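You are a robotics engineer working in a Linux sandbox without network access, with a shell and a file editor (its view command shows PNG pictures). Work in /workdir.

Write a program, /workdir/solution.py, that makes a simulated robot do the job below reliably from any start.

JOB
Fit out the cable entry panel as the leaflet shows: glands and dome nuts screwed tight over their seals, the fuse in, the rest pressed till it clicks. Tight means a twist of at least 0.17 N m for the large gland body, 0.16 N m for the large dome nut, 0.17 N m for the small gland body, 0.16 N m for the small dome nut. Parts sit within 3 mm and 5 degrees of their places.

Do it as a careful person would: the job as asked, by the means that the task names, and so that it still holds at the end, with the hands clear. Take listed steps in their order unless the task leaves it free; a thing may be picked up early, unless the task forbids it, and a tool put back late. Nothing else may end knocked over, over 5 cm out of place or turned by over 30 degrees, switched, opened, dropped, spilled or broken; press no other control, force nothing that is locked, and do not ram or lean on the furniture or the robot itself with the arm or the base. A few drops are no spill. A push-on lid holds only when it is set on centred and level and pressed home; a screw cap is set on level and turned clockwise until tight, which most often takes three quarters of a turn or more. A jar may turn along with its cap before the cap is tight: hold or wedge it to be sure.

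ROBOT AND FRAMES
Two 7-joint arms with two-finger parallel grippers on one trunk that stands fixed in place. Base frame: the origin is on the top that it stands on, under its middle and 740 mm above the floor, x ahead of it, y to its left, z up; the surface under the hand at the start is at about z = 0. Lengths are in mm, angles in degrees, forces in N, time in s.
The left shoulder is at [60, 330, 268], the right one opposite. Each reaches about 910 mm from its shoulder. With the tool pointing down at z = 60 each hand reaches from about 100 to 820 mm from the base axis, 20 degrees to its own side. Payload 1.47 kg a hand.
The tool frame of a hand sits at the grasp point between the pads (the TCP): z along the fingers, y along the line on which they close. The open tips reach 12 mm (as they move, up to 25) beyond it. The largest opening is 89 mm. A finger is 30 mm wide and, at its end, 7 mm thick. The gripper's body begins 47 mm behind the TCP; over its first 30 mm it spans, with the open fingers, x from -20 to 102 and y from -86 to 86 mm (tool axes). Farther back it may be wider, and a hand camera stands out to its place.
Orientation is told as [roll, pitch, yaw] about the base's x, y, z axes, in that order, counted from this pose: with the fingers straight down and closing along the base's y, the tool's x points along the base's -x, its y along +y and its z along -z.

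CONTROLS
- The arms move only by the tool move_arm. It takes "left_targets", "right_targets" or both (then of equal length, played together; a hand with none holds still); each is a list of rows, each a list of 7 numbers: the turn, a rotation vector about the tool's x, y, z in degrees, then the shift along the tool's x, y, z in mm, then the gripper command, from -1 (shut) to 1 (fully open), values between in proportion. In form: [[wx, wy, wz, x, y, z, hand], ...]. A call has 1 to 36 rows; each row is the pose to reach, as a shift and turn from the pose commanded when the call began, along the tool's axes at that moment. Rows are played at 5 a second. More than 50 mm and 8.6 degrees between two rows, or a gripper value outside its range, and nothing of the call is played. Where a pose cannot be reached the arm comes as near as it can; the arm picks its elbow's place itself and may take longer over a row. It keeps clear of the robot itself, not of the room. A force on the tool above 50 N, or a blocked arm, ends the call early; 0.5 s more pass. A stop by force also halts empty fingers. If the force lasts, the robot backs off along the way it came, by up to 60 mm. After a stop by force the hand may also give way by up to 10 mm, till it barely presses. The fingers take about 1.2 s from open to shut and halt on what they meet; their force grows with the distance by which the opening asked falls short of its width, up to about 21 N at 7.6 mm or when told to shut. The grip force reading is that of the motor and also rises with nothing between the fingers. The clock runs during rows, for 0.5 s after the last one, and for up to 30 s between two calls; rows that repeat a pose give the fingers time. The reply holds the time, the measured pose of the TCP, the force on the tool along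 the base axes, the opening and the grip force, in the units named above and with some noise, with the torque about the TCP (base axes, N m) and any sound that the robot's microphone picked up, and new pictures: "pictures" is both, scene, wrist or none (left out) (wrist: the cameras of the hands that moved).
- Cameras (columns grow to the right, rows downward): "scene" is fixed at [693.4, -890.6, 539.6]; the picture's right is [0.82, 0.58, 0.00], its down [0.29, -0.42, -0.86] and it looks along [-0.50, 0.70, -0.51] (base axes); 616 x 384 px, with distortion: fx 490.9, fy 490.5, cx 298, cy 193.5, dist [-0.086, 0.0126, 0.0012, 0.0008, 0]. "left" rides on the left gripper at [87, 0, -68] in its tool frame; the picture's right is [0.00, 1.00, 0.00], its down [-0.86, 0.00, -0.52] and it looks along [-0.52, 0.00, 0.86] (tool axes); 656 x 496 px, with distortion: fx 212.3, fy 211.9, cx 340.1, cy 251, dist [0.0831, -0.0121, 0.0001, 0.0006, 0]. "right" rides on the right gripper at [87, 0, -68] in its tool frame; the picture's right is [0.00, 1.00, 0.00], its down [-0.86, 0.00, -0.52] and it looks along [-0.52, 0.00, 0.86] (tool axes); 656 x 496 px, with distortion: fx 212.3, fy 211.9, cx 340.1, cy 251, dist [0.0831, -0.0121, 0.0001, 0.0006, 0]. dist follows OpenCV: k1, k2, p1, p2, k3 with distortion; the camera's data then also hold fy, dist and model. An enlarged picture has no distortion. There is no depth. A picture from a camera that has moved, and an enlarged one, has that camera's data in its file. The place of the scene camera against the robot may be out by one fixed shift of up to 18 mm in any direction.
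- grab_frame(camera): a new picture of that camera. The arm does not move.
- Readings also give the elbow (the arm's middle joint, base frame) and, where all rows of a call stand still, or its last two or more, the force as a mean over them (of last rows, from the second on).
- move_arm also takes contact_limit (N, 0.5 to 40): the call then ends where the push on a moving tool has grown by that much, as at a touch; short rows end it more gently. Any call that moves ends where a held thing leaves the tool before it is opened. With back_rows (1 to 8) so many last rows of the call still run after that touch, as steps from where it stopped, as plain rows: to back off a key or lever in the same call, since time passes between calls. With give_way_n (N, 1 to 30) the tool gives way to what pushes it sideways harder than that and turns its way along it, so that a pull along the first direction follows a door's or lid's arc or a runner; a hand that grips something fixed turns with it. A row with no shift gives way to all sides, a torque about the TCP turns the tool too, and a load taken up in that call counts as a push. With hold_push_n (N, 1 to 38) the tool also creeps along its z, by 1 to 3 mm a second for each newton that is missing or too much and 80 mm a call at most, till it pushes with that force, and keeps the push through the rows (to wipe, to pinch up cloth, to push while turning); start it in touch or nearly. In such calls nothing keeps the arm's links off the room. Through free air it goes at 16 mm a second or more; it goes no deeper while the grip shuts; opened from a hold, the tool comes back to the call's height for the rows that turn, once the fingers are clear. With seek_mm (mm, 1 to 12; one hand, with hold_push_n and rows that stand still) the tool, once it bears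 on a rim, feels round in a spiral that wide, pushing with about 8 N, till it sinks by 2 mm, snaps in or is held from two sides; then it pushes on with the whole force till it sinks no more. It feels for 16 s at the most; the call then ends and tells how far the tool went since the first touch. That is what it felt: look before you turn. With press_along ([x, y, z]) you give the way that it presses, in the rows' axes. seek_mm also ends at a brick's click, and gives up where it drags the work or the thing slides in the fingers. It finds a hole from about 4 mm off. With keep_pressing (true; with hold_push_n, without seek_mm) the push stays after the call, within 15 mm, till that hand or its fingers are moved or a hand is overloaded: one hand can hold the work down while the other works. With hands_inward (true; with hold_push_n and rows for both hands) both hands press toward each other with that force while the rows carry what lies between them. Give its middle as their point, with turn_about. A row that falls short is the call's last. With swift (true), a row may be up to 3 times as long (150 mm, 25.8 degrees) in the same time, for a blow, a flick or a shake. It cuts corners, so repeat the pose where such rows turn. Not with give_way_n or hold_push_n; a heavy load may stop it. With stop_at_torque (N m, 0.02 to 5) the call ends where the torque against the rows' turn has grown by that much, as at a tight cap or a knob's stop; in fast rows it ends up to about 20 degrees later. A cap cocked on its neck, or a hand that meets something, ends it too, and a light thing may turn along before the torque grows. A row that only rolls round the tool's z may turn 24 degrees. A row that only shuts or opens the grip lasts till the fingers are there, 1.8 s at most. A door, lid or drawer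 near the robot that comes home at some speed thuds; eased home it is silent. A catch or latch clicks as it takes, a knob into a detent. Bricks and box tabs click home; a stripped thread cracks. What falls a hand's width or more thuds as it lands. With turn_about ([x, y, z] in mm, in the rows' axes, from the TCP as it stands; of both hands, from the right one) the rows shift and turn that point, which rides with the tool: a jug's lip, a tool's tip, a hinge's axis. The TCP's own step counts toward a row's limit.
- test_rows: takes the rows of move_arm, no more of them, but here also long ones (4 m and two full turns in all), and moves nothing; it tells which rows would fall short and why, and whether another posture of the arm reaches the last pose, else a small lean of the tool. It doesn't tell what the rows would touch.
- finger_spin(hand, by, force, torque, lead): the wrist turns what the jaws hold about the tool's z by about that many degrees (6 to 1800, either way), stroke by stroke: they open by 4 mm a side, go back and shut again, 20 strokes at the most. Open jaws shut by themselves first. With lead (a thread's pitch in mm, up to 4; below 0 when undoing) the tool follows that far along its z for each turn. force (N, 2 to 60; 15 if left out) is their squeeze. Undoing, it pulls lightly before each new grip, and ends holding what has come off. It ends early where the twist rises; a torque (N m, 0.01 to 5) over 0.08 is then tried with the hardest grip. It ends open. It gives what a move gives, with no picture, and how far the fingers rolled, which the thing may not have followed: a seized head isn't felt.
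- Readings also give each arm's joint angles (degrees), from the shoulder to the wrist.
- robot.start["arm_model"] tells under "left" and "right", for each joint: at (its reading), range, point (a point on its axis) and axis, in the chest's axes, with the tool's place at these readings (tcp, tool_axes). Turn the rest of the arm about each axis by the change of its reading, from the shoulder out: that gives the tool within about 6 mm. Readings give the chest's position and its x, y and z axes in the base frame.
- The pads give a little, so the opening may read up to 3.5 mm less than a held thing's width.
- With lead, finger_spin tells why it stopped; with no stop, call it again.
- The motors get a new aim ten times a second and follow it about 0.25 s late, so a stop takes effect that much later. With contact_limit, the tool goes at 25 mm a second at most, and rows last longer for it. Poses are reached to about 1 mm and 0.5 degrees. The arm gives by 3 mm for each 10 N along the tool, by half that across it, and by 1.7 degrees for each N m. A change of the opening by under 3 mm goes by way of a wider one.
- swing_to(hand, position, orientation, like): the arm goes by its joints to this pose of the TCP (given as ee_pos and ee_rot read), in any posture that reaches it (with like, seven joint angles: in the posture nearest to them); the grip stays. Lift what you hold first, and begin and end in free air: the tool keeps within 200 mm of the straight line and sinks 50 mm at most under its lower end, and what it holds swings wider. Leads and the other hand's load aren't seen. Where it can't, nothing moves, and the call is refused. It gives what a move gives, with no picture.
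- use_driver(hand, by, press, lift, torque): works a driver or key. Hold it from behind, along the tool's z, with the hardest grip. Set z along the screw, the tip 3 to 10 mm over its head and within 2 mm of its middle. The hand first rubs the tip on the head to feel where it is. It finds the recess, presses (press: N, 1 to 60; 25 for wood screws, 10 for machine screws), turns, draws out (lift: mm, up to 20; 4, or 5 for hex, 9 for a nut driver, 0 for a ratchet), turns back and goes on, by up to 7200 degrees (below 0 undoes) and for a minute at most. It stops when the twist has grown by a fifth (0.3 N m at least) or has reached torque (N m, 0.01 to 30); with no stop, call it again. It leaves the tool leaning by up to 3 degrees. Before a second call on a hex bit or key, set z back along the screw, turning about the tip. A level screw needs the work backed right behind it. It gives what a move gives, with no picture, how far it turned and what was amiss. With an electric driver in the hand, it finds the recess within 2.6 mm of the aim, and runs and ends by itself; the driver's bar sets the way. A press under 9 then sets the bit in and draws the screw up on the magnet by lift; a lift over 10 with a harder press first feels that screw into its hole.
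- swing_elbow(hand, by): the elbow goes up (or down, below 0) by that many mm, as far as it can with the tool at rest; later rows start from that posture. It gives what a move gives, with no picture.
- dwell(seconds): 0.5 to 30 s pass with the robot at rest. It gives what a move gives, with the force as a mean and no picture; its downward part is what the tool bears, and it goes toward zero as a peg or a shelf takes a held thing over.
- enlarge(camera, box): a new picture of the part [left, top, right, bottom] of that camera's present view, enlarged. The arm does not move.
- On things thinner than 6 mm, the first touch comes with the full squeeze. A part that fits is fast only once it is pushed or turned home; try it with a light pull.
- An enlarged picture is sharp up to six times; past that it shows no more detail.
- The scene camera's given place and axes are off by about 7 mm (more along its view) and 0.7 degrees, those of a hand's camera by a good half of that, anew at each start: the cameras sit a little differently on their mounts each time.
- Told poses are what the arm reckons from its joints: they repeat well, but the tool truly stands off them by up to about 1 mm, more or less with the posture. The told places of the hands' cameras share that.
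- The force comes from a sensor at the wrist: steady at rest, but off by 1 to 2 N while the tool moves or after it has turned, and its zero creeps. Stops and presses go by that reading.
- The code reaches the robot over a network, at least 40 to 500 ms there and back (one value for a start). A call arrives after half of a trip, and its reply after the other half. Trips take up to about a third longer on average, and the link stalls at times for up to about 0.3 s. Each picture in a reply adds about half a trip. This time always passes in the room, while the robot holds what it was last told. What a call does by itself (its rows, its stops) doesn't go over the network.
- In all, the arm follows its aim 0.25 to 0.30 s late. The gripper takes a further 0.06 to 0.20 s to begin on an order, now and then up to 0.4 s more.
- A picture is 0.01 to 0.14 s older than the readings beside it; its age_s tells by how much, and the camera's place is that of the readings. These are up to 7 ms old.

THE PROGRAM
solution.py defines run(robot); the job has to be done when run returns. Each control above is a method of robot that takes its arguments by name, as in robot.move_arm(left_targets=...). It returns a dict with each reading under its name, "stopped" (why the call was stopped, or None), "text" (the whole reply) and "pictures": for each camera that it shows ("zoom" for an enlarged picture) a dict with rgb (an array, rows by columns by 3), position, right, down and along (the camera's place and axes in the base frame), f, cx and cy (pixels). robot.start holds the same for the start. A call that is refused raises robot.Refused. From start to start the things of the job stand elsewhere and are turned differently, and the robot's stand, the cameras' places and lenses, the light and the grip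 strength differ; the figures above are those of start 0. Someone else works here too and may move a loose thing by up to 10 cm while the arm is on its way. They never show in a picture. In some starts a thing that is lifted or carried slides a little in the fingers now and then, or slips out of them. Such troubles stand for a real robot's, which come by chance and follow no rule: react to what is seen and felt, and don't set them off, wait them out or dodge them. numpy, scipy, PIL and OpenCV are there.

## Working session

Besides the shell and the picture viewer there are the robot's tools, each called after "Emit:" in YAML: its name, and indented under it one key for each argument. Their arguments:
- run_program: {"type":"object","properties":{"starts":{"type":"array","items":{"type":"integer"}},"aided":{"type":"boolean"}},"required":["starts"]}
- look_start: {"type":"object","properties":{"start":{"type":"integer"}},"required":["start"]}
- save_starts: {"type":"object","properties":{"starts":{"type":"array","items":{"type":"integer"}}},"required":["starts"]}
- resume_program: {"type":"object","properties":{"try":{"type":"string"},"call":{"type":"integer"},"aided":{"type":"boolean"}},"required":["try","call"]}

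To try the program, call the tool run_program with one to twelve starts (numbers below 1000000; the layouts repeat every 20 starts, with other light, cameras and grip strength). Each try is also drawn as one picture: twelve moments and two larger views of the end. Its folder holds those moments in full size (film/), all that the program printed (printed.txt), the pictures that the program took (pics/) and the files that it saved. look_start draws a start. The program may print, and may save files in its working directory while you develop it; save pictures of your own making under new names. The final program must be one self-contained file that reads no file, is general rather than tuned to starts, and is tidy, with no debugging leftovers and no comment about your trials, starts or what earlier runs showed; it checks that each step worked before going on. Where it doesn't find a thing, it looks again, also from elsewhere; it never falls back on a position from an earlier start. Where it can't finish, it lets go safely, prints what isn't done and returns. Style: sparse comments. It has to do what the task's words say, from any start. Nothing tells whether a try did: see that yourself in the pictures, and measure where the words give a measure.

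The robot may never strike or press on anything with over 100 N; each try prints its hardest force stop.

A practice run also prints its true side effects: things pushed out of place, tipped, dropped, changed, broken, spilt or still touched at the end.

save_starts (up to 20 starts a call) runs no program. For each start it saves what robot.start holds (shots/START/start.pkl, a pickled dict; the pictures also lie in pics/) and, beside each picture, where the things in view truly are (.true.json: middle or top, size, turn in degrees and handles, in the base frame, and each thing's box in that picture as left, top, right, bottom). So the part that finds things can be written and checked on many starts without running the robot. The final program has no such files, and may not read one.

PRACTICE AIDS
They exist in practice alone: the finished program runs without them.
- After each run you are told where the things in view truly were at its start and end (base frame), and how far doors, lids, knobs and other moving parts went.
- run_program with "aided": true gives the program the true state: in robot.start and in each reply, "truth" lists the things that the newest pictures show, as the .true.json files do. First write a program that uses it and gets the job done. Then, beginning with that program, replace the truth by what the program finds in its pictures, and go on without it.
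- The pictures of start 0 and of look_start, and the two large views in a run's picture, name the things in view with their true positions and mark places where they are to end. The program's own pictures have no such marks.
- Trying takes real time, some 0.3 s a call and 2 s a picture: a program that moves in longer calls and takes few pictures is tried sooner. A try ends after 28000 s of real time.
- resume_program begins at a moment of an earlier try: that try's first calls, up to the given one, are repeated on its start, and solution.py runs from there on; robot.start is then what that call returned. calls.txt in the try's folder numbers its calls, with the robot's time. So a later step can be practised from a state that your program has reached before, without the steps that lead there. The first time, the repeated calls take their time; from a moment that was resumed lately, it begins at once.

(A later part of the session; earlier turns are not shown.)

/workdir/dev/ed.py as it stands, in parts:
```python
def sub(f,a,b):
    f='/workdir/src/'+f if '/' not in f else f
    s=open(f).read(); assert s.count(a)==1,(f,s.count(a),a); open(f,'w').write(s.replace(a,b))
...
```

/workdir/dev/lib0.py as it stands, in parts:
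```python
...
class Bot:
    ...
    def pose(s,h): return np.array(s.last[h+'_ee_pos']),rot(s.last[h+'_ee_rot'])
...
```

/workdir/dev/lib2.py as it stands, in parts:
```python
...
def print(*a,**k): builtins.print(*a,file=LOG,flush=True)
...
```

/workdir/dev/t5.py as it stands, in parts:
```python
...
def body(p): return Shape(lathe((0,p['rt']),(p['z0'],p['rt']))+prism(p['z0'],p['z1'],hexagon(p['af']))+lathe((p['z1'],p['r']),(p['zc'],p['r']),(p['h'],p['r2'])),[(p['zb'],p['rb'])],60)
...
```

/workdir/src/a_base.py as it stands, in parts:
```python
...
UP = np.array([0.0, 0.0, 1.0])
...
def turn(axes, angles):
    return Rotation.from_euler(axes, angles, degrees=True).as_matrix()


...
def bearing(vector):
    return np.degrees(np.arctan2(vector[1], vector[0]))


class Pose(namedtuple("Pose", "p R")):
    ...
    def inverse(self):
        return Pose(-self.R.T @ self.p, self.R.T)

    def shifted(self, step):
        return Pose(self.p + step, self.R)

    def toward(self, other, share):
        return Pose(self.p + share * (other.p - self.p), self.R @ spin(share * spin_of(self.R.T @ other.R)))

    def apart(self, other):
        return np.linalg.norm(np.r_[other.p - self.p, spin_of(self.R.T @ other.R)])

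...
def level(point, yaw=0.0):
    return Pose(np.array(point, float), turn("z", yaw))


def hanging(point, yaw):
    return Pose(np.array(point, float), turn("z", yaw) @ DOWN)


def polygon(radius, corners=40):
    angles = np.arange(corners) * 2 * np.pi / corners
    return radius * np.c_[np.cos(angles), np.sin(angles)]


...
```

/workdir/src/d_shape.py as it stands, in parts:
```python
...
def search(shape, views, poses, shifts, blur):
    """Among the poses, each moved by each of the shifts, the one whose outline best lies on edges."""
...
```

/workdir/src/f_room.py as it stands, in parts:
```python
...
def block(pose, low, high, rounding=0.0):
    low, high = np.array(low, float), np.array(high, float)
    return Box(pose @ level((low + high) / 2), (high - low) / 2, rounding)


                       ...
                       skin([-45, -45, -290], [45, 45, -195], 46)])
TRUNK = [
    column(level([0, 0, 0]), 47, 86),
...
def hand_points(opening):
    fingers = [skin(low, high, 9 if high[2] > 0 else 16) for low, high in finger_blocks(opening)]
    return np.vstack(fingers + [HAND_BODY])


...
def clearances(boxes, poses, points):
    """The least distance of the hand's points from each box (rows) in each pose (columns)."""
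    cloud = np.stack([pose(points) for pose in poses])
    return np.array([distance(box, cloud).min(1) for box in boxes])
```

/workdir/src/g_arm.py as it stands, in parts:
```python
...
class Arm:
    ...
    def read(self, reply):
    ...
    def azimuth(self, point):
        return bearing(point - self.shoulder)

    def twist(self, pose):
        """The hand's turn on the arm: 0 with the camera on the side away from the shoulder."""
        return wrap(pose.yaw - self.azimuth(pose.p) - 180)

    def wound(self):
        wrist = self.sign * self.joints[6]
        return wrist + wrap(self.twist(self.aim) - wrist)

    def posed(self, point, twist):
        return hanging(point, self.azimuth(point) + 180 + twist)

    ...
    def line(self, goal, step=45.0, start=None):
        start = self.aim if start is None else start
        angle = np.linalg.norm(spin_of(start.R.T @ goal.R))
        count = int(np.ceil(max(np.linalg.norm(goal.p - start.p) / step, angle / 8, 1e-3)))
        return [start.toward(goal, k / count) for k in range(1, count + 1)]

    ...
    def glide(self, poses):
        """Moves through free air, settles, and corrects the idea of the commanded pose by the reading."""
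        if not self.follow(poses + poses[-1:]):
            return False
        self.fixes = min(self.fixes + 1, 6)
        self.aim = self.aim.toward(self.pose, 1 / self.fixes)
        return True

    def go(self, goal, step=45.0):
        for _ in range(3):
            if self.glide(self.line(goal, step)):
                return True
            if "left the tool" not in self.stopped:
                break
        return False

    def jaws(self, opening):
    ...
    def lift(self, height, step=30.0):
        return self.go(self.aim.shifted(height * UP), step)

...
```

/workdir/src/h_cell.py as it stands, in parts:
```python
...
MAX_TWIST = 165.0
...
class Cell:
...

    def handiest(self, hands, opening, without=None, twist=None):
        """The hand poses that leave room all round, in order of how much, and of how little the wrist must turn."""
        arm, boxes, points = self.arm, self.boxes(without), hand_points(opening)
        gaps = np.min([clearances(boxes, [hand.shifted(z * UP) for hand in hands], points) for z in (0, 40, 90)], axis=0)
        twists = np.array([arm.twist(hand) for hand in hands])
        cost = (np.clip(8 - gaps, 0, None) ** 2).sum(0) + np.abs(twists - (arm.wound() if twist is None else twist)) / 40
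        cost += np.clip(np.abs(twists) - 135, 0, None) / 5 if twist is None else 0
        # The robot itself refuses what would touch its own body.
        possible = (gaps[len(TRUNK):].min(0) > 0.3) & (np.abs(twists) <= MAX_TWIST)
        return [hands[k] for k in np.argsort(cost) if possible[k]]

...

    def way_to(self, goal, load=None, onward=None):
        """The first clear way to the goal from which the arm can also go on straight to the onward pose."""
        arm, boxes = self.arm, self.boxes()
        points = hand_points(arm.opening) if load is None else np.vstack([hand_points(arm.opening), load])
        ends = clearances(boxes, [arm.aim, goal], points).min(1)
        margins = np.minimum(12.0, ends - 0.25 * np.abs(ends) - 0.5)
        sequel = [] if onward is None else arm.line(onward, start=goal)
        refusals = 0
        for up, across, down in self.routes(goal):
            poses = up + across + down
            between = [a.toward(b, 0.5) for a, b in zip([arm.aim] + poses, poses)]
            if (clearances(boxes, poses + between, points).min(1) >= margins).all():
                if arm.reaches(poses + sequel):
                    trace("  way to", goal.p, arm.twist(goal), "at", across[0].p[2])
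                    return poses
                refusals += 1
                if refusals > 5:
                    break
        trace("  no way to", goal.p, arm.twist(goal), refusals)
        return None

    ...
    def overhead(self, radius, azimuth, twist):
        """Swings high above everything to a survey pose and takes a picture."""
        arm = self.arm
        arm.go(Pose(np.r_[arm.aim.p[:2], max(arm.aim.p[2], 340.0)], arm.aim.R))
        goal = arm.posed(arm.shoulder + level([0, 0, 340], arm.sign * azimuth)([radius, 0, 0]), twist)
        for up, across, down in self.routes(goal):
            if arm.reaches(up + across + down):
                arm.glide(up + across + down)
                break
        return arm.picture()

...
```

```bash
cd /workdir && ls runs/020_start103 | head; awk '/===== fuse cap/{f=1} f' runs/020_start103/log.txt | awk '/in hand/{g=1} g' | cut -c1-260 | head -24; echo; awk '/===== fuse cap/{f=1} f' runs/020_start104/log.txt | awk '/in hand/{g=1} g' | cut -c1-260 | head -20
```

```text
calls.txt
cases.pkl
film
film.png
log.txt
pics
printed.txt
setup.pkl
solution.py
1206  in hand 0.84 [-0.33,0.05,-0.17] [0.06,-1.27,0.0] TRUTH e[0.49,0.68,0.6] foot72.0 yaw-4.0 eyaw-0.0 tilt0
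1206  socket 0.91 [-0.5,0.28,0.0] [-0.42,-0.34,-20.0]
1208    move 2  p[302.7,-244.8,94.7] e[0.38,0.36,0.5] yaw139.4 F[0.2,-0.1,0.1] M-0.01 o16.1 q7 49.1  
1212    move 13 {contact_limit:8} p[302.6,-245.2,84.6] e[0.22,-0.1,1.9] yaw139.3 F[-0.6,-0.9,-1.4] M0.00 o16.1 q7 49.1 stopped in row 13 d): the force on the tool changed by as much as was asked; the ['heard: snap']
1212  inserted 0.4 [snap]
1213    move 1  p[302.9,-245.0,85.4] e[0.52,0.1,0.77] yaw139.3 F[0.0,-0.2,-0.1] M0.00 o25.9 q7 49.1  ['heard: pop']
1215    move 3  p[302.7,-245.2,109.3] e[-0.0,0.32,1.77] yaw139.4 F[0.0,-0.1,-0.2] M-0.01 o25.9 q7 47.8  
1215  inspect 0.71 <[302.91,-245.26,57.39] y19.2 t0.0> proud 1.39 TRUTH e[-0.09,0.74,0.39] foot57.0 yaw-1.0 eyaw-0.0 tilt0
1217    move 1  p[302.5,-245.1,109.0] e[-0.2,0.26,0.59] yaw139.4 F[-0.1,-0.1,0.0] M0.00 o4.3 q7 47.9  
1221    move 21 {contact_limit:10} p[303.8,-245.7,95.8] e[1.1,-0.34,6.93] yaw139.4 F[-0.1,0.1,0.1] M0.00 o4.3 q7 47.8 stopped in row 17 d): the force on the tool passed its limit at 50 N (the readin ['heard: snap']
1221  pressed 1.93 [snap,pop,snap]
1223    move 2  p[304.6,-245.7,107.8] e[1.9,-0.18,0.27] yaw139.4 F[-0.1,0.0,0.1] M0.00 o4.3 q7 47.8  
1223  inspect 0.65 <[302.73,-245.48,55.42] y19.2 t0.0> proud -0.58 TRUTH e[-0.27,0.52,-0.58] foot56.0 yaw-3.0 eyaw-0.0 tilt0
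1225    move 2  p[304.2,-245.8,110.0] e[0.55,-0.19,0.7] yaw139.4 F[-0.1,0.1,0.1] M0.00 o4.3 q7 47.8  
1227    move 5  p[304.0,-245.7,219.9] e[0.17,-0.03,-0.1] yaw139.4 F[-0.1,0.1,0.0] M0.01 o4.3 q7 47.8  

753  in hand 0.79 [-0.06,-0.02,0.04] [-0.0,-0.89,-0.0] TRUTH e[-0.31,-0.58,0.19] foot73.0 yaw-18.0 eyaw-0.0 tilt0
753  socket 0.88 [-0.18,0.36,0.0] [0.05,-0.27,-20.0]
754    move 2  p[302.8,-175.4,94.0] e[0.15,-0.08,-0.41] yaw92.4 F[0.2,-0.1,0.0] M0.03 o16.1 q7 139.7  
758    move 13 {contact_limit:8} p[302.8,-175.3,86.0] e[0.13,0.03,3.09] yaw92.4 F[-0.3,-0.3,1.2] M0.00 o16.1 q7 139.6 stopped in row 13 d): the force on the tool changed by as much as was asked; the 
758  inserted 1.6 []
759    move 1  p[302.8,-175.3,85.9] e[0.13,0.03,-0.12] yaw92.4 F[0.2,-0.1,0.4] M0.00 o25.9 q7 139.6  
760    move 3  p[302.9,-175.5,107.5] e[0.22,0.09,-0.03] yaw92.4 F[0.4,0.4,-0.1] M-0.02 o25.9 q7 139.6  
760  inspect 0.72 <[302.79,-175.6,57.33] y32.5 t0.0> proud 1.33 TRUTH e[-0.21,-0.6,0.33] foot57.0 yaw-18.0 eyaw0.0 tilt0
762    move 1  p[302.9,-175.5,107.4] e[0.11,0.04,-0.11] yaw92.4 F[0.3,0.3,0.2] M-0.01 o4.1 q7 139.5  
766    move 20 {contact_limit:10} p[303.3,-174.8,94.5] e[0.51,0.74,5.63] yaw92.4 F[0.2,-0.3,0.7] M0.00 o3.1 q7 139.5 stopped in row 19 d): the force on the tool changed by as much as was asked; the ['heard: snap, pop']
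766  pressed 0.63 [snap,pop]
767    move 2  p[302.8,-175.5,107.5] e[0.12,0.09,-0.03] yaw92.4 F[-0.4,0.0,0.0] M0.00 o4.1 q7 139.9  
767  inspect 0.76 <[302.67,-175.61,55.53] y32.5 t0.0> proud -0.47 TRUTH e[-0.33,-0.61,-0.47] foot56.0 yaw-18.0 eyaw0.0 tilt0
768    move 1  p[302.9,-175.5,107.4] e[0.16,0.04,-0.11] yaw92.4 F[-0.3,-0.2,-0.3] M0.00 o4.1 q7 139.9  
773    move 20 {contact_limit:18} p[303.7,-175.0,94.3] e[0.96,0.54,5.43] yaw92.4 F[-3.9,-1.2,12.9] M0.00 o1.9 q7 139.7  
773  pressed 0.43 [snap,pop]
775    move 3  p[302.6,-176.4,107.5] e[-0.08,-0.81,-0.03] yaw92.4 F[0.0,0.1,0.0] M0.00 o4.1 q7 140.1  
775  inspect 0.68 <[302.65,-175.62,54.61] y32.5 t0.0> proud -1.39 TRUTH e[-0.35,0.38,-1.39] foot56.0 yaw-18.0 eyaw0.0 tilt0
776    move 1  p[302.5,-176.3,107.5] e[-0.16,-0.44,-0.02] yaw92.4 F[-0.1,0.0,0.0] M0.01 o4.1 q7 140.1  
780    move 20 {contact_limit:28} p[303.5,-175.1,94.2] e[0.84,0.76,5.33] yaw92.4 F[-3.1,-3.2,13.0] M0.00 o2.4 q7 140.1  
```

```bash
cd /workdir && awk '/===== fuse$/{f=1} f' runs/021_start103/log.txt | awk '/in hand/{g=1} g' | cut -c1-240 | head -50
```

```text
279  in hand 0.86 [-0.66,0.32,-0.46] [-0.62,-0.41,0.01] 
279  socket 0.97 [-0.14,-0.11,0.0] [-0.79,-0.74,-20.0]
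281    move 2  p[303.4,-245.2,108.0] e[0.28,0.64,0.55] yaw199.1 F[0.1,0.0,0.1] M-0.01 o6.5 q7 15.4  
283    move 26 {contact_limit:4.5} p[303.1,-245.4,102.8] e[-0.07,0.34,19.35] yaw199.1 F[-0.4,-0.2,0.1] M0.00 o6.5 q7 15.3 stopped in row 8 (): the force on the tool changed by as much as was asked; the  
283  inserted 17.84 []
285    move 3  p[303.6,-244.8,114.5] e[0.48,1.04,0.05] yaw199.1 F[-0.1,-0.1,-0.2] M-0.01 o6.5 q7 15.3  
285  in hand 0.82 [-0.12,0.01,-0.04] [0.06,-0.26,0.01] 
285  socket 0.97 [0.3,0.13,0.0] [-0.35,-0.5,-20.0]
287    move 2  p[303.4,-246.0,107.5] e[-0.06,-0.42,0.08] yaw199.1 F[0.0,0.1,0.0] M-0.01 o6.5 q7 15.1  
289    move 26 {contact_limit:4.5} p[303.4,-245.7,102.4] e[-0.04,0.02,18.98] yaw199.1 F[-0.3,-0.1,-0.1] M0.00 o6.5 q7 15.1 stopped in row 8 (): the force on the tool changed by as much as was asked; the  
289  inserted 17.48 []
291    move 3  p[303.3,-245.8,115.0] e[-0.16,-0.22,0.58] yaw199.1 F[-0.1,0.1,0.0] M0.00 o6.5 q7 15.0  
291  in hand 0.86 [-0.14,0.0,-0.11] [1.05,-0.03,0.01] 
291  socket 0.97 [0.21,-0.17,0.0] [-0.43,-0.8,-20.0]
293    move 2  p[303.2,-244.6,107.6] e[0.0,0.41,0.27] yaw199.6 F[0.1,0.2,-0.1] M0.00 o6.5 q7 15.2  
296    move 26 {contact_limit:4.5} p[303.6,-244.9,103.0] e[0.4,-0.03,19.67] yaw199.6 F[-0.1,-0.2,0.2] M0.00 o6.5 q7 15.1 stopped in row 8 (): the force on the tool changed by as much as was asked; the  
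296  inserted 18.19 []
297    move 3  p[303.7,-244.7,114.2] e[0.5,0.31,-0.13] yaw199.6 F[0.1,0.1,-0.1] M0.00 o6.5 q7 15.6  
297  in hand 0.84 [-0.04,-0.12,-0.02] [0.28,-0.09,0.0] 
297  socket 0.96 [0.32,-0.09,0.0] [-0.33,-0.72,-20.0]
299    move 2  p[302.8,-245.2,107.2] e[-0.42,-0.36,-0.12] yaw199.2 F[0.1,0.0,0.0] M0.00 o6.5 q7 16.1  
301    move 25 {contact_limit:4.5} p[303.1,-245.2,102.1] e[0.02,-0.24,18.78] yaw199.2 F[-0.1,0.0,0.1] M0.00 o6.5 q7 16.0 stopped in row 7 (): the force on the tool changed by as much as was asked; the  
301  inserted 17.29 []
303    move 3  p[303.5,-245.3,115.0] e[0.28,-0.46,0.68] yaw199.2 F[-0.1,0.0,-0.3] M0.00 o6.5 q7 15.8  
303 SETBACK fuse it does not go into its place
303   way to [578.44,-336.81,92.32] -179.9 at 114.66
303   way to [579.28,-337.16,92.32] -134.86 at 114.66
309    move 22  p[579.1,-337.2,92.7] e[-0.18,-0.04,0.38] yaw44.7 F[-1.6,0.5,-0.7] M0.03 o6.5 q7 124.5  
315    move 22 {contact_limit:5} p[579.7,-336.8,52.0] e[0.48,0.37,1.55] yaw44.7 F[-0.7,0.0,3.1] M0.00 o6.5 q7 122.3  
317    move 1  p[578.8,-336.9,50.2] e[-0.42,0.27,-0.25] yaw44.2 F[-0.1,0.0,0.0] M-0.01 o16.1 q7 122.6  
318    move 3  p[579.0,-337.3,100.7] e[-0.22,-0.13,0.25] yaw44.2 F[0.0,0.0,0.1] M-0.01 o16.1 q7 125.3  
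321    move 7  p[578.9,-337.2,340.2] e[-0.26,0.0,0.2] yaw44.3 F[0.1,-0.1,-0.2] M-0.01 o16.1 q7 131.0  
322    move 1  p[578.9,-337.1,339.9] e[-0.21,0.1,-0.14] yaw44.3 F[0.1,-0.2,0.1] M-0.01 o0.0 q7 131.0  
324    move 2  p[578.9,-337.1,339.9] e[-0.21,0.1,-0.14] yaw44.3 F[0.0,-0.2,0.1] M-0.01 o0.0 q7 131.0  
329    move 21  p[483.5,-255.8,339.9] e[0.03,-0.47,-0.1] yaw190.0 F[1.5,-0.9,0.6] M-0.03 o0.0 q7 3.1  
331    move 2  p[483.6,-255.8,339.9] e[0.13,-0.39,-0.1] yaw190.0 F[1.5,-0.9,0.4] M-0.03 o0.0 q7 3.1  
334    move 9  p[306.4,22.8,340.4] e[-0.24,0.56,0.4] yaw234.9 F[1.1,-0.9,0.4] M-0.03 o0.0 q7 0.4  
336    move 2  p[306.5,22.5,340.4] e[-0.1,0.17,0.33] yaw234.9 F[1.0,-0.8,0.5] M-0.02 o0.0 q7 0.3  
339    move 8  p[60.5,100.1,340.8] e[0.5,0.1,0.8] yaw270.1 F[0.8,-0.7,0.1] M-0.02 o0.0 q7 -2.3  
341    move 2  p[60.7,100.0,340.8] e[0.62,-0.02,0.67] yaw270.0 F[0.8,-0.6,0.3] M-0.01 o0.0 q7 -2.3  
347    move 23  p[412.9,-577.1,339.4] e[0.66,-0.46,-0.6] yaw145.2 F[1.5,-0.8,0.6] M-0.02 o0.0 q7 8.1  
347 rack <[577.74,-334.75,0.0] y144.0 t0.0> 0.85
347 stock 12 [[[610.0,-358.0],8],[[578.0,-335.0],3],[[545.0,-311.0],8],[[229.0,-8.0],16],[[90.0,-69.0],16],[[29.0,-125.0],15],[[273.0,94.0],15],[[158.0,1.0],14],[[530.0,-378.0],14],[[340.0,-429.0],13],[[435.0,-355.0],10],[[184.0,58.0],8]]
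347 ===== fuse
347   way to [490.74,-333.95,125.0] 0.0 at 339.9
353    move 12  p[490.6,-334.0,124.3] e[-0.14,-0.05,-0.7] yaw179.6 F[1.6,-1.0,0.8] M-0.03 o0.0 q7 -0.8  
353  examine [579.74,-335.75,4.0] fuse 0.88 
355    move 1  p[490.5,-334.3,124.3] e[-0.22,-0.34,-0.58] yaw179.5 F[1.5,-1.2,0.7] M-0.03 o16.8 q7 -0.8  
355   way to [579.3,-336.44,72.15] -14.29 at 124.88
358    move 5  p[579.0,-336.9,71.7] e[-0.3,-0.46,-0.45] yaw164.9 F[1.6,-1.0,0.7] M-0.03 o16.8 q7 2.3  
```

```bash
cd /workdir && grep -h "heard" runs/020_*/log.txt | grep -o "heard: [a-z, ]*" | sort | uniq -c; for f in runs/020_*/log.txt; do echo -n "${f:14:3}: "; awk '/=====/{n=($0~/nut/); if(n) printf " |%s",$3} n&&/inserted|sought/{printf " %s%s",substr($2,1,1),$3} n&&/inspect/{for(i=1;i<=NF;i++) if($i=="proud") printf " p%s(%s)",$(i+1),$3} n&&/SETBACK/{printf " SB"}' $f; echo; done | cut -c1-420
```

```text
      1 heard: pop
     36 heard: snap
      1 heard: snap, pop
100:  |large i1.35 s1.14 i1.75 s1.35 i1.86 s1.56 i1.91 s1.6 SB |large i1.3 s0.0 p5.51(0.74) p4.83(0.73) p3.68(0.72) p2.49(0.72) p1.02(0.72) p0.67(0.74) |small SB |small i1.06 s0.86 i1.86 s0.96 i1.94 s1.64 i2.89 s1.89 SB |small i1.51 s1.21 i1.4 s1.3 i1.62 s1.32 i1.59 s0.49 p6.17(0.71) p4.93(0.7) p4.14(0.74) p2.9(0.7) p1.38(0.71) p0.94(0.72)
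101:  |large i0.92 s0.12 p5.16(0.71) p4.02(0.72) p2.75(0.7) p1.66(0.71) p0.56(0.72) |small
102:  |large i0.99 s0.59 p5.11(0.72) p4.11(0.77) p3.17(0.76) p2.05(0.73) p0.58(0.73) p0.61(0.76) |small i1.27 s0.96 i1.13 s1.12 i1.3 s1.0 i1.14 s0.65 p5.36(0.68) p4.42(0.72) p3.41(0.75) p1.97(0.75) p0.86(0.75) p0.76(0.78)
103:  |large i1.37 s1.26 i2.15 s1.44 i1.37 s1.27 i1.09 s1.09 SB |large i1.58 s1.38 i1.28 s1.08 i1.73 s0.83 i3.49 s3.38 SB |large i1.07 s0.88 i1.06 s0.26 p5.06(0.69) p4.1(0.71) p2.91(0.75) p1.59(0.71) p0.46(0.7) |small i2.26 s2.46 i1.86 s1.76 i1.66 s1.45 i1.49 s1.49 SB |small i3.27 s2.16 i1.27 s-0.04 p5.56(0.67) p4.87(0.7) p3.4(0.72) p2.35(0.73) p0.95(0.7) p1.04(0.71)
104:  |large i1.1 s0.2 p4.97(0.69) p4.16(0.71) p3.09(0.72) p1.46(0.71) p0.55(0.73) |small i1.41 s1.12 i3.66 s-0.42 p6.24(0.61) p5.43(0.7) p4.65(0.71) p3.18(0.68) p2.06(0.69) p0.73(0.69) p0.76(0.69)
105:  |large i1.06 s-0.04 p5.26(0.7) p4.07(0.74) p2.96(0.7) p1.76(0.71) p0.27(0.64) p0.42(0.72) |small i0.89 s0.29 p5.47(0.69) p4.31(0.69) p2.67(0.66) p1.74(0.71) p0.81(0.66) p0.52(0.65)
106:  |large i0.96 s0.56 p5.08(0.71) p3.73(0.72) p2.54(0.72) p1.45(0.72) p0.4(0.71) |small i0.8 p5.24(0.67) p3.91(0.65) p3.04(0.69) p1.28(0.68) p0.44(0.68)
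107:  |large i1.3 s0.7 p5.69(0.77) p4.26(0.74) p2.99(0.74) p1.36(0.71) p0.57(0.73) |small i1.09 s0.7 p5.72(0.69) p4.22(0.68) p3.01(0.7) p2.01(0.7) p0.79(0.69)
108: 
109:  |large i1.47 s1.07 i1.44 s1.34 i1.02 s0.53 p5.54(0.53) p0.01(0.24) SB |large
110:  |large i1.02 s0.52 p5.27(0.67) p4.12(0.71) p2.7(0.69) p1.44(0.65) p0.45(0.7) |small i1.48 s0.79 p5.29(0.66) p4.41(0.64) p3.27(0.65) p1.91(0.67) p0.55(0.67)
111: 
```

```bash
cd /workdir && grep -n "SETBACK\|TROUBLE" runs/020_start109/log.txt; n=$(grep -n "not in its place" runs/020_start109/log.txt | head -1 | cut -d: -f1); sed -n "$((n-14)),$((n))p" runs/020_start109/log.txt | cut -c1-230
```

```text
228:455 SETBACK blue gland seal it is no longer where it was seen
312:631 SETBACK large dome nut it is not in its place
402:814 TROUBLE the large dome nut was not found standing on the table
591    move 16 {contact_limit:4.5} p[269.7,-105.0,93.6] e[-0.46,0.08,2.51] yaw16.9 F[-0.5,-0.3,0.1] M0.01 o37.2 q7 -137.2 stopped in row 13 d): the force on the tool changed by as much as was asked; the 
591  inserted 1.02 []
608    move 2 {hold_push_n:8,seek_mm:4} p[269.1,-104.9,93.1] e[-1.06,0.18,-0.51] yaw14.0 F[1.6,2.7,11.7] M0.01 o37.2 q7 -133.8  ['the right tool went since the first touch: [-0.6, 0.0, -0.5]']
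608  sought 0.53 [] [-0.59,-0.19,5.53]
612    move 15 {stop_at_torque:0.5} p[269.8,-104.7,92.3] e[0.18,0.53,-0.33] yaw253.8 F[4.1,3.2,10.0] M0.01 o37.2 q7 -23.8  
614    move 1  p[269.8,-104.7,92.2] e[0.18,0.53,-0.43] yaw253.8 F[1.9,0.3,-1.8] M-0.01 o47.7 q7 -23.9  
617    move 7  p[266.2,-109.4,84.4] e[-3.42,-4.17,-8.23] yaw14.0 F[-1.1,1.1,-0.5] M0.01 o48.0 q7 -137.2  
617  inspect 0.53 <[269.95,-105.39,67.54] y-120.2 t0.0> proud 5.54 TRUTH e[0.95,-0.39,1.04] foot67.0 yaw121.0 eyaw-1.2 tilt0
619    move 3  p[267.4,-108.7,87.0] e[-2.89,-3.65,-7.66] yaw359.0 F[0.2,0.0,-0.3] M0.00 o47.7 q7 -123.4  
620    move 1  p[267.3,-105.0,87.8] e[-0.1,3.7,0.8] yaw359.2 F[-1.5,9.3,-0.3] M0.01 o37.2 q7 -123.6  
624    move 14 {stop_at_torque:0.25} p[269.4,-105.9,87.4] e[2.01,2.81,1.58] yaw77.2 F[5.8,5.9,-1.0] M0.02 o37.2 q7 140.9  
626    move 1  p[269.4,-105.9,87.3] e[2.01,2.81,1.48] yaw77.2 F[1.3,0.4,-1.1] M0.00 o48.0 q7 140.8  
631    move 15  p[266.9,-108.9,85.9] e[-0.49,-0.19,0.08] yaw17.0 F[-1.5,1.4,-0.7] M0.02 o48.0 q7 -141.2  
631  inspect 0.24 <[270.26,-104.99,62.01] y55.5 t0.0> proud 0.01 TRUTH e[1.26,0.01,-4.49] foot67.0 yaw54.0 eyaw1.5 tilt0
631 SETBACK large dome nut it is not in its place
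```

```bash
cd /workdir && cat > dev/bige.py <<'E'
import re,sys,glob,numpy as np
for f in sorted(glob.glob(f'/workdir/runs/{sys.argv[1]}/log.txt')):
    L=open(f).read().split('\n'); last=-9
    for i,l in enumerate(L):
        m=re.search(r'move (\d+) (\{.*?\})? +p\S+ e\[(.*?)\] \S+ F\[(.*?)\]',l)
        if not m or 'stopped' in l or (m.group(2) and 'torque' not in m.group(2)): continue
        e=np.array(eval(m.group(3))); F=np.array(eval(m.group(4)))
        if np.linalg.norm(e)>float(sys.argv[2]):
            if i-last>3:
                prev=[re.search(r'move (\d+) (\{.*?\})?',x) for x in L[max(0,i-6):i]]
                print(f.split('/')[-2][9:],l.split()[0],m.group(1),m.group(2) or '',e,F,'after',[ (p.group(2) or p.group(1))[:14] for p in prev if p])
            last=i
E
python3 dev/bige.py '020_*' 2.8 | cut -c1-170 | awk 'NR%2==0' | head -50
```

```text
100 514 7  [-0.45 -3.52 -3.88] [-0.7  1.3 -0.3] after ['{contact_limit', '{hold_push_n:8', '{stop_at_torqu', '1']
102 374 7  [-1.41  2.6  -3.41] [ 0.  -0.2  0.2] after ['{contact_limit', '{hold_push_n:8', '{stop_at_torqu', '1']
102 525 3  [-1.53 -1.8  -8.11] [-0.1 -0.2 -0.4] after ['2', '{contact_limit', '{hold_push_n:8']
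103 951 13 {stop_at_torque:0.25} [1.4  2.71 0.57] [4.1 4.4 0.1] after ['{stop_at_torqu', '1', '7', '7', '1']
105 368 7  [-0.05  1.77 -5.2 ] [-0.1 -0.1  0.1] after ['{contact_limit', '{hold_push_n:8', '{stop_at_torqu', '1']
106 60 2  [-0.22 -1.01  5.88] [ 0.   0.3 -0.2] after ['8', '1', '6']
107 186 7  [-5.24  3.36 -4.84] [-0.3 -0.1  0.2] after ['{contact_limit', '{hold_push_n:8', '{stop_at_torqu', '1']
109 333 7  [-6.44 -1.98 -3.83] [ 0.   0.1 -0.1] after ['{contact_limit', '{hold_push_n:8', '{stop_at_torqu', '1']
109 617 7  [-3.42 -4.17 -8.23] [-1.1  1.1 -0.5] after ['{contact_limit', '{hold_push_n:8', '{stop_at_torqu', '1']
```

```bash
cd /workdir && show(){ n=$(grep -n "^$2 .*move" runs/020_start$1/log.txt | head -1 | cut -d: -f1); sed -n "$((n-6)),$((n+3))p" runs/020_start$1/log.txt | cut -c1-200 | sed 's/stopped in row/ST/; s/the force on the tool changed by as much.*//'; echo; }; show 107 186; show 102 525; show 106 60 | tail -6; grep -c seek runs/020_*/log.txt | tr '\n' ' '
```

```text
161    move 9 {contact_limit:4.5} p[306.1,214.0,77.5] e[-0.1,0.4,3.13] yaw304.8 F[0.4,0.4,0.6] M0.00 o30.4 q7 105.4 ST 6 (: 
161  inserted 1.63 []
178    move 2 {hold_push_n:8,seek_mm:2} p[305.3,214.5,77.1] e[-0.9,0.9,-0.43] yaw302.4 F[6.3,-4.0,6.3] M0.01 o30.4 q7 107.0  ['the left tool went since the first touch: [-1.1, 0.7, -0.3]']
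178  sought 1.27 [] [0.11,0.2,6.27]
182    move 15 {stop_at_torque:0.5} p[306.9,214.3,76.5] e[0.66,-0.14,-0.14] yaw183.5 F[7.9,-5.1,2.4] M0.02 o30.4 q7 0.8  
184    move 1  p[306.9,214.2,76.4] e[0.66,-0.24,-0.24] yaw183.5 F[-0.3,0.3,-0.3] M-0.02 o40.6 q7 0.9  
186    move 7  p[301.0,217.8,71.8] e[-5.24,3.36,-4.84] yaw303.6 F[-0.3,-0.1,0.2] M0.00 o40.6 q7 107.2  
186  inspect 0.84 <[306.54,213.56,43.07] y153.3 t0.0> proud 6.07 TRUTH e[-0.46,-0.44,0.57] foot42.0 yaw-147.0 eyaw0.3 tilt0
188    move 5  p[302.0,216.1,74.4] e[-4.55,2.75,-3.8] yaw273.8 F[-0.1,-0.2,0.1] M-0.01 o40.6 q7 82.6  
189    move 1  p[306.4,217.1,75.0] e[4.4,1.0,0.6] yaw274.0 F[11.6,3.8,0.0] M0.03 o30.4 q7 82.5  

501  socket 0.64 [0.46,0.22,0.0] [0.1,0.22,-8.0]
503    move 2  p[318.5,-152.8,106.3] e[-0.03,-0.6,-0.11] yaw5.0 F[-0.2,-0.1,-0.2] M0.00 o30.4 q7 -147.7  
506    move 16 {contact_limit:4.5} p[318.0,-152.1,94.7] e[-0.52,0.4,2.79] yaw5.0 F[-0.6,-0.1,0.1] M0.01 o30.4 q7 -147.6 ST 13 d): 
506  inserted 1.3 []
523    move 2 {hold_push_n:8,seek_mm:4} p[318.3,-152.1,94.4] e[-0.22,0.4,-0.31] yaw3.9 F[-4.1,-1.8,17.2] M-0.01 o30.4 q7 -147.3  ['the right tool went since the first touch: [0.3, -0.1, -0.2]']
523  sought 1.0 [] [-0.26,0.41,6.0]
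525    move 3  p[317.0,-154.0,105.3] e[-1.53,-1.8,-8.11] yaw4.7 F[-0.1,-0.2,-0.4] M0.01 o30.4 q7 -147.4  
525  in hand 0.78 [-0.09,-0.03,-0.03] [0.3,-0.3,0.18] TRUTH e[-0.17,0.83,1.45] foot78.0 yaw125.0 eyaw-0.7 tilt1
525  socket 0.67 [0.28,0.37,0.0] [-0.08,0.36,-8.0]
526    move 2  p[318.4,-152.3,106.7] e[-0.01,-0.14,0.33] yaw4.8 F[-0.2,-0.1,-0.1] M0.00 o30.4 q7 -147.5  

58  low 0.78 [0.08,0.04,-0.1] TRUTH e[-0.28,0.51,-0.12] foot0.0 yaw-31.0 eyaw-0.4 tilt0
60    move 2  p[52.5,-131.5,64.0] e[-0.22,-1.01,5.88] yaw28.9 F[0.0,0.3,-0.2] M0.00 o48.5 q7 -132.8  ["right hand out of reach, approached as far as the arm can: row 1 (row 1: the arm would meet the r
60    move 11 {contact_limit:6} p[52.3,-130.6,61.1] e[-0.2,0.9,26.48] yaw28.9 F[0.0,0.0,0.0] M-0.01 o48.5 q7 -132.0  ["right hand out of reach, approached as far as the arm can: row 2 (row 2: the arm 
62    move 3  p[52.3,-130.8,92.4] e[0.0,-0.2,-0.2] yaw28.8 F[0.1,0.0,-0.2] M-0.01 o48.5 q7 -131.5  
62 SETBACK large gland body the fingers met something beside it

runs/020_start100/log.txt:14 runs/020_start101/log.txt:3 runs/020_start102/log.txt:7 runs/020_start103/log.txt:18 runs/020_start104/log.txt:5 runs/020_start105/log.txt:2 runs/020_start106/log.txt:4 runs/020_start107/log.txt:3 runs/020_start108/log.txt:0 runs/020_start109/log.txt:6 runs/020_start110/log.txt:2 runs/020_start111/log.txt:0 
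```

```bash
cd /workdir && grep -n "seek" runs/020_start107/calls.txt | head -3 | cut -c1-300; for f in runs/020_*/log.txt; do awk '/=====/{n=$3$4$5} /seek_mm/{t=$1-last; s=$0; sub(/.*went since the first touch: /,"",s); if(n~/body|seal/) print FILENAME, n, t, substr(s,1,30), ($0~/stopped/)} {last=$1}' $f; done | cut -c10-120
```

```text
start100/log.txt blueglandseal 4 [-0.7, -1.0, -12.0]'] 1
start101/log.txt redglandseal 4 [-0.8, 0.2, -11.3]'] 1
start101/log.txt blueglandseal 4 [-0.7, 0.4, -10.9]'] 1
start104/log.txt smallglandbody 17 [-0.6, 0.2, -0.5]'] 1
start107/log.txt smallglandbody 17 [-1.1, 0.7, -0.3]'] 0
start109/log.txt smallglandbody 17 [-0.3, -0.1, -0.6]'] 0
start109/log.txt smallglandbody 7 [-0.1, -0.2, -0.3]'] 1
start109/log.txt smallglandbody 17 [0.0, -0.2, -1.0]'] 0
```

```bash
cd /workdir && cat dev/ed.py && for f in runs/020_*/log.txt; do awk '/=====/{n=$3"_"$4"_"$5} n~/body|seal|fuse__/&&/inserted/{printf "%s %s\n",n,$3}' $f; done | sort | awk '{a[$1]=a[$1]" "$2} END{for(k in a) print k,a[k]}'
```

```text
def sub(f,a,b):
    f='/workdir/src/'+f if '/' not in f else f
    s=open(f).read(); assert s.count(a)==1,(f,s.count(a),a); open(f,'w').write(s.replace(a,b))
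def between(f,a,b,new):
    f='/workdir/src/'+f if '/' not in f else f
    s=open(f).read(); assert s.count(a)==1,(f,s.count(a),a); i=s.index(a); j=s.index(b,i+1) if b else len(s); open(f,'w').write(s[:i]+new+s[j:])
small_gland_body  0.89 1.0 1.07 1.1 1.23 1.28 1.44 1.63 1.66 2.06 2.12 2.42
blue_gland_seal  -0.06 -0.14 -0.15 -0.19 -0.21 -0.57 0.31 0.46 10.63 11.77
large_gland_body  0.64 0.76 0.99 1.01 1.07 1.07 1.13 1.18 1.35 1.36 1.48
red_gland_seal  -0.03 -0.03 -0.15 -0.34 -0.38 -0.39 -0.46 -0.5 0.52 11.43
fuse__  -1.18 -1.21 -1.34 -1.37 -1.39 -1.56 -1.77 18.49 19.03
```

```bash
cd /workdir/dev && cat > /tmp/e1.py <<'E'
from ed import *
sub('g_arm.py','''        self.fixes = min(self.fixes + 1, 6)
''','''        self.fixes = 1 if self.aim.apart(self.pose) > 2.5 else min(self.fixes + 1, 6)
''')
sub('g_arm.py','''            if self.glide(self.line(goal, step)):
                return True
            if "left the tool" not in self.stopped:
                break
''','''            if self.glide(self.line(goal, step)):
                if self.aim.apart(goal) < 1.6:
                    return True
            elif "left the tool" not in self.stopped:
                break
''')
sub('a_base.py','''def polygon(''','''def leaning(angle):
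    """Leans a hand about its closing line, toward the camera's side."""
    return Pose(np.zeros(3), turn("y", -angle))


def polygon(''')
sub('f_room.py','''TRUNK = [''','''GROUND = block(level([0, 0, 0]), [-2000, -2000, -50], [2000, 2000, 0])
TRUNK = [''')
between('h_cell.py','    def handiest(','    def way_to(','''    def handiest(self, hands, opening, without=None, twist=None, least=0.3):
        """The hand poses that leave room all round, in order of how much, and of how little the wrist must turn."""
        arm, boxes, points = self.arm, self.boxes(without) + [GROUND], hand_points(opening)
        gaps = np.min([clearances(boxes, [hand.shifted(z * UP) for hand in hands], points) for z in (0, 40, 90)], axis=0)
        twists = np.array([arm.twist(hand) for hand in hands])
        wrists = np.array([np.linalg.norm((hand([0, 0, -280]) - arm.shoulder)[:2]) for hand in hands])
        cost = (np.clip(8 - gaps[:-1], 0, None) ** 2).sum(0) + np.clip(215 - wrists, 0, None) / 3
        cost += np.abs(twists - (arm.wound() if twist is None else twist)) / 40 + [abs(180 - hand.tilt) / 10 for hand in hands]
        cost += np.clip(np.abs(twists) - 135, 0, None) / 5 if twist is None else 0
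        # The robot itself refuses what would touch its own body.
        possible = (gaps[len(TRUNK):].min(0) > least) & (np.abs(twists) <= MAX_TWIST) & (wrists > 183)
        return [hands[k] for k in np.argsort(cost) if possible[k]]

    def routes(self, goal):
        """Ways to a pose, lowest first: up, across straight or in an arc, and down."""
        arm = self.arm
        ends = arm.aim, goal
        twists = arm.wound(), arm.twist(goal)
        leans = [hanging(pose.p, pose.yaw).inverse() @ pose for pose in ends]
        radii = [np.linalg.norm((pose.p - arm.shoulder)[:2]) for pose in ends]
        lowest = max(pose.p[2] for pose in ends)
        shares = np.linspace(0, 1, 200)

        def between(first, last):
            return np.linspace(first, last, len(shares))

        angles = np.radians(between(*(arm.azimuth(pose.p) for pose in ends)))
        ways = [between(arm.aim.p, goal.p)[:, :2] - arm.shoulder[:2]]
        for pull in (0, 70, 140, -90):
            ways.append((between(*radii) - pull * np.sin(np.pi * shares))[:, None] * np.c_[np.cos(angles), np.sin(angles)])
        for z in [lowest] + [z for z in (125, 150, 190, 250, 330) if z > lowest + 10]:
            for way in ways:
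                if np.linalg.norm(way, axis=1).min() < min(*radii, 230) - 15:
                    continue
                turns = np.hypot(np.diff(bearing(way.T) + between(*twists)), leans[0].apart(leans[1]) / len(shares))
                cost = np.r_[0, np.cumsum(np.maximum(np.linalg.norm(np.diff(way, axis=0), axis=1) / 45, turns / 8) + 1e-6)]
                across = [arm.posed(arm.shoulder + [*(np.interp(share, shares, axis) for axis in way.T), z],
                                    np.interp(share, [0, 1], twists)) @ leans[0].toward(leans[1], share)
                          for share in np.interp(np.linspace(0, cost[-1], int(cost[-1]) + 2), cost, shares)]
                up = arm.line(across[0]) if z > arm.aim.p[2] + 3 else []
                down = arm.line(goal, start=across[-1]) if z > goal.p[2] + 0.01 else []
                yield up, across[1:], down

''')
sub('h_cell.py','''        arm, boxes = self.arm, self.boxes()
        points''','''        arm, boxes = self.arm, self.boxes() + [GROUND]
        points''')
sub('h_cell.py','''        arm.go(Pose(np.r_[arm.aim.p[:2], max(arm.aim.p[2], 340.0)], arm.aim.R))
''','''        if arm.aim.p[2] < 335:
            arm.lift(340 - arm.aim.p[2], 45)
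''')
E
python3 /tmp/e1.py && grep -n "def yaw" -A3 ../src/a_base.py
```

```text
Traceback (most recent call last):
  File "/tmp/e1.py", line 1, in <module>
    from ed import *
ModuleNotFoundError: No module named 'ed'
```

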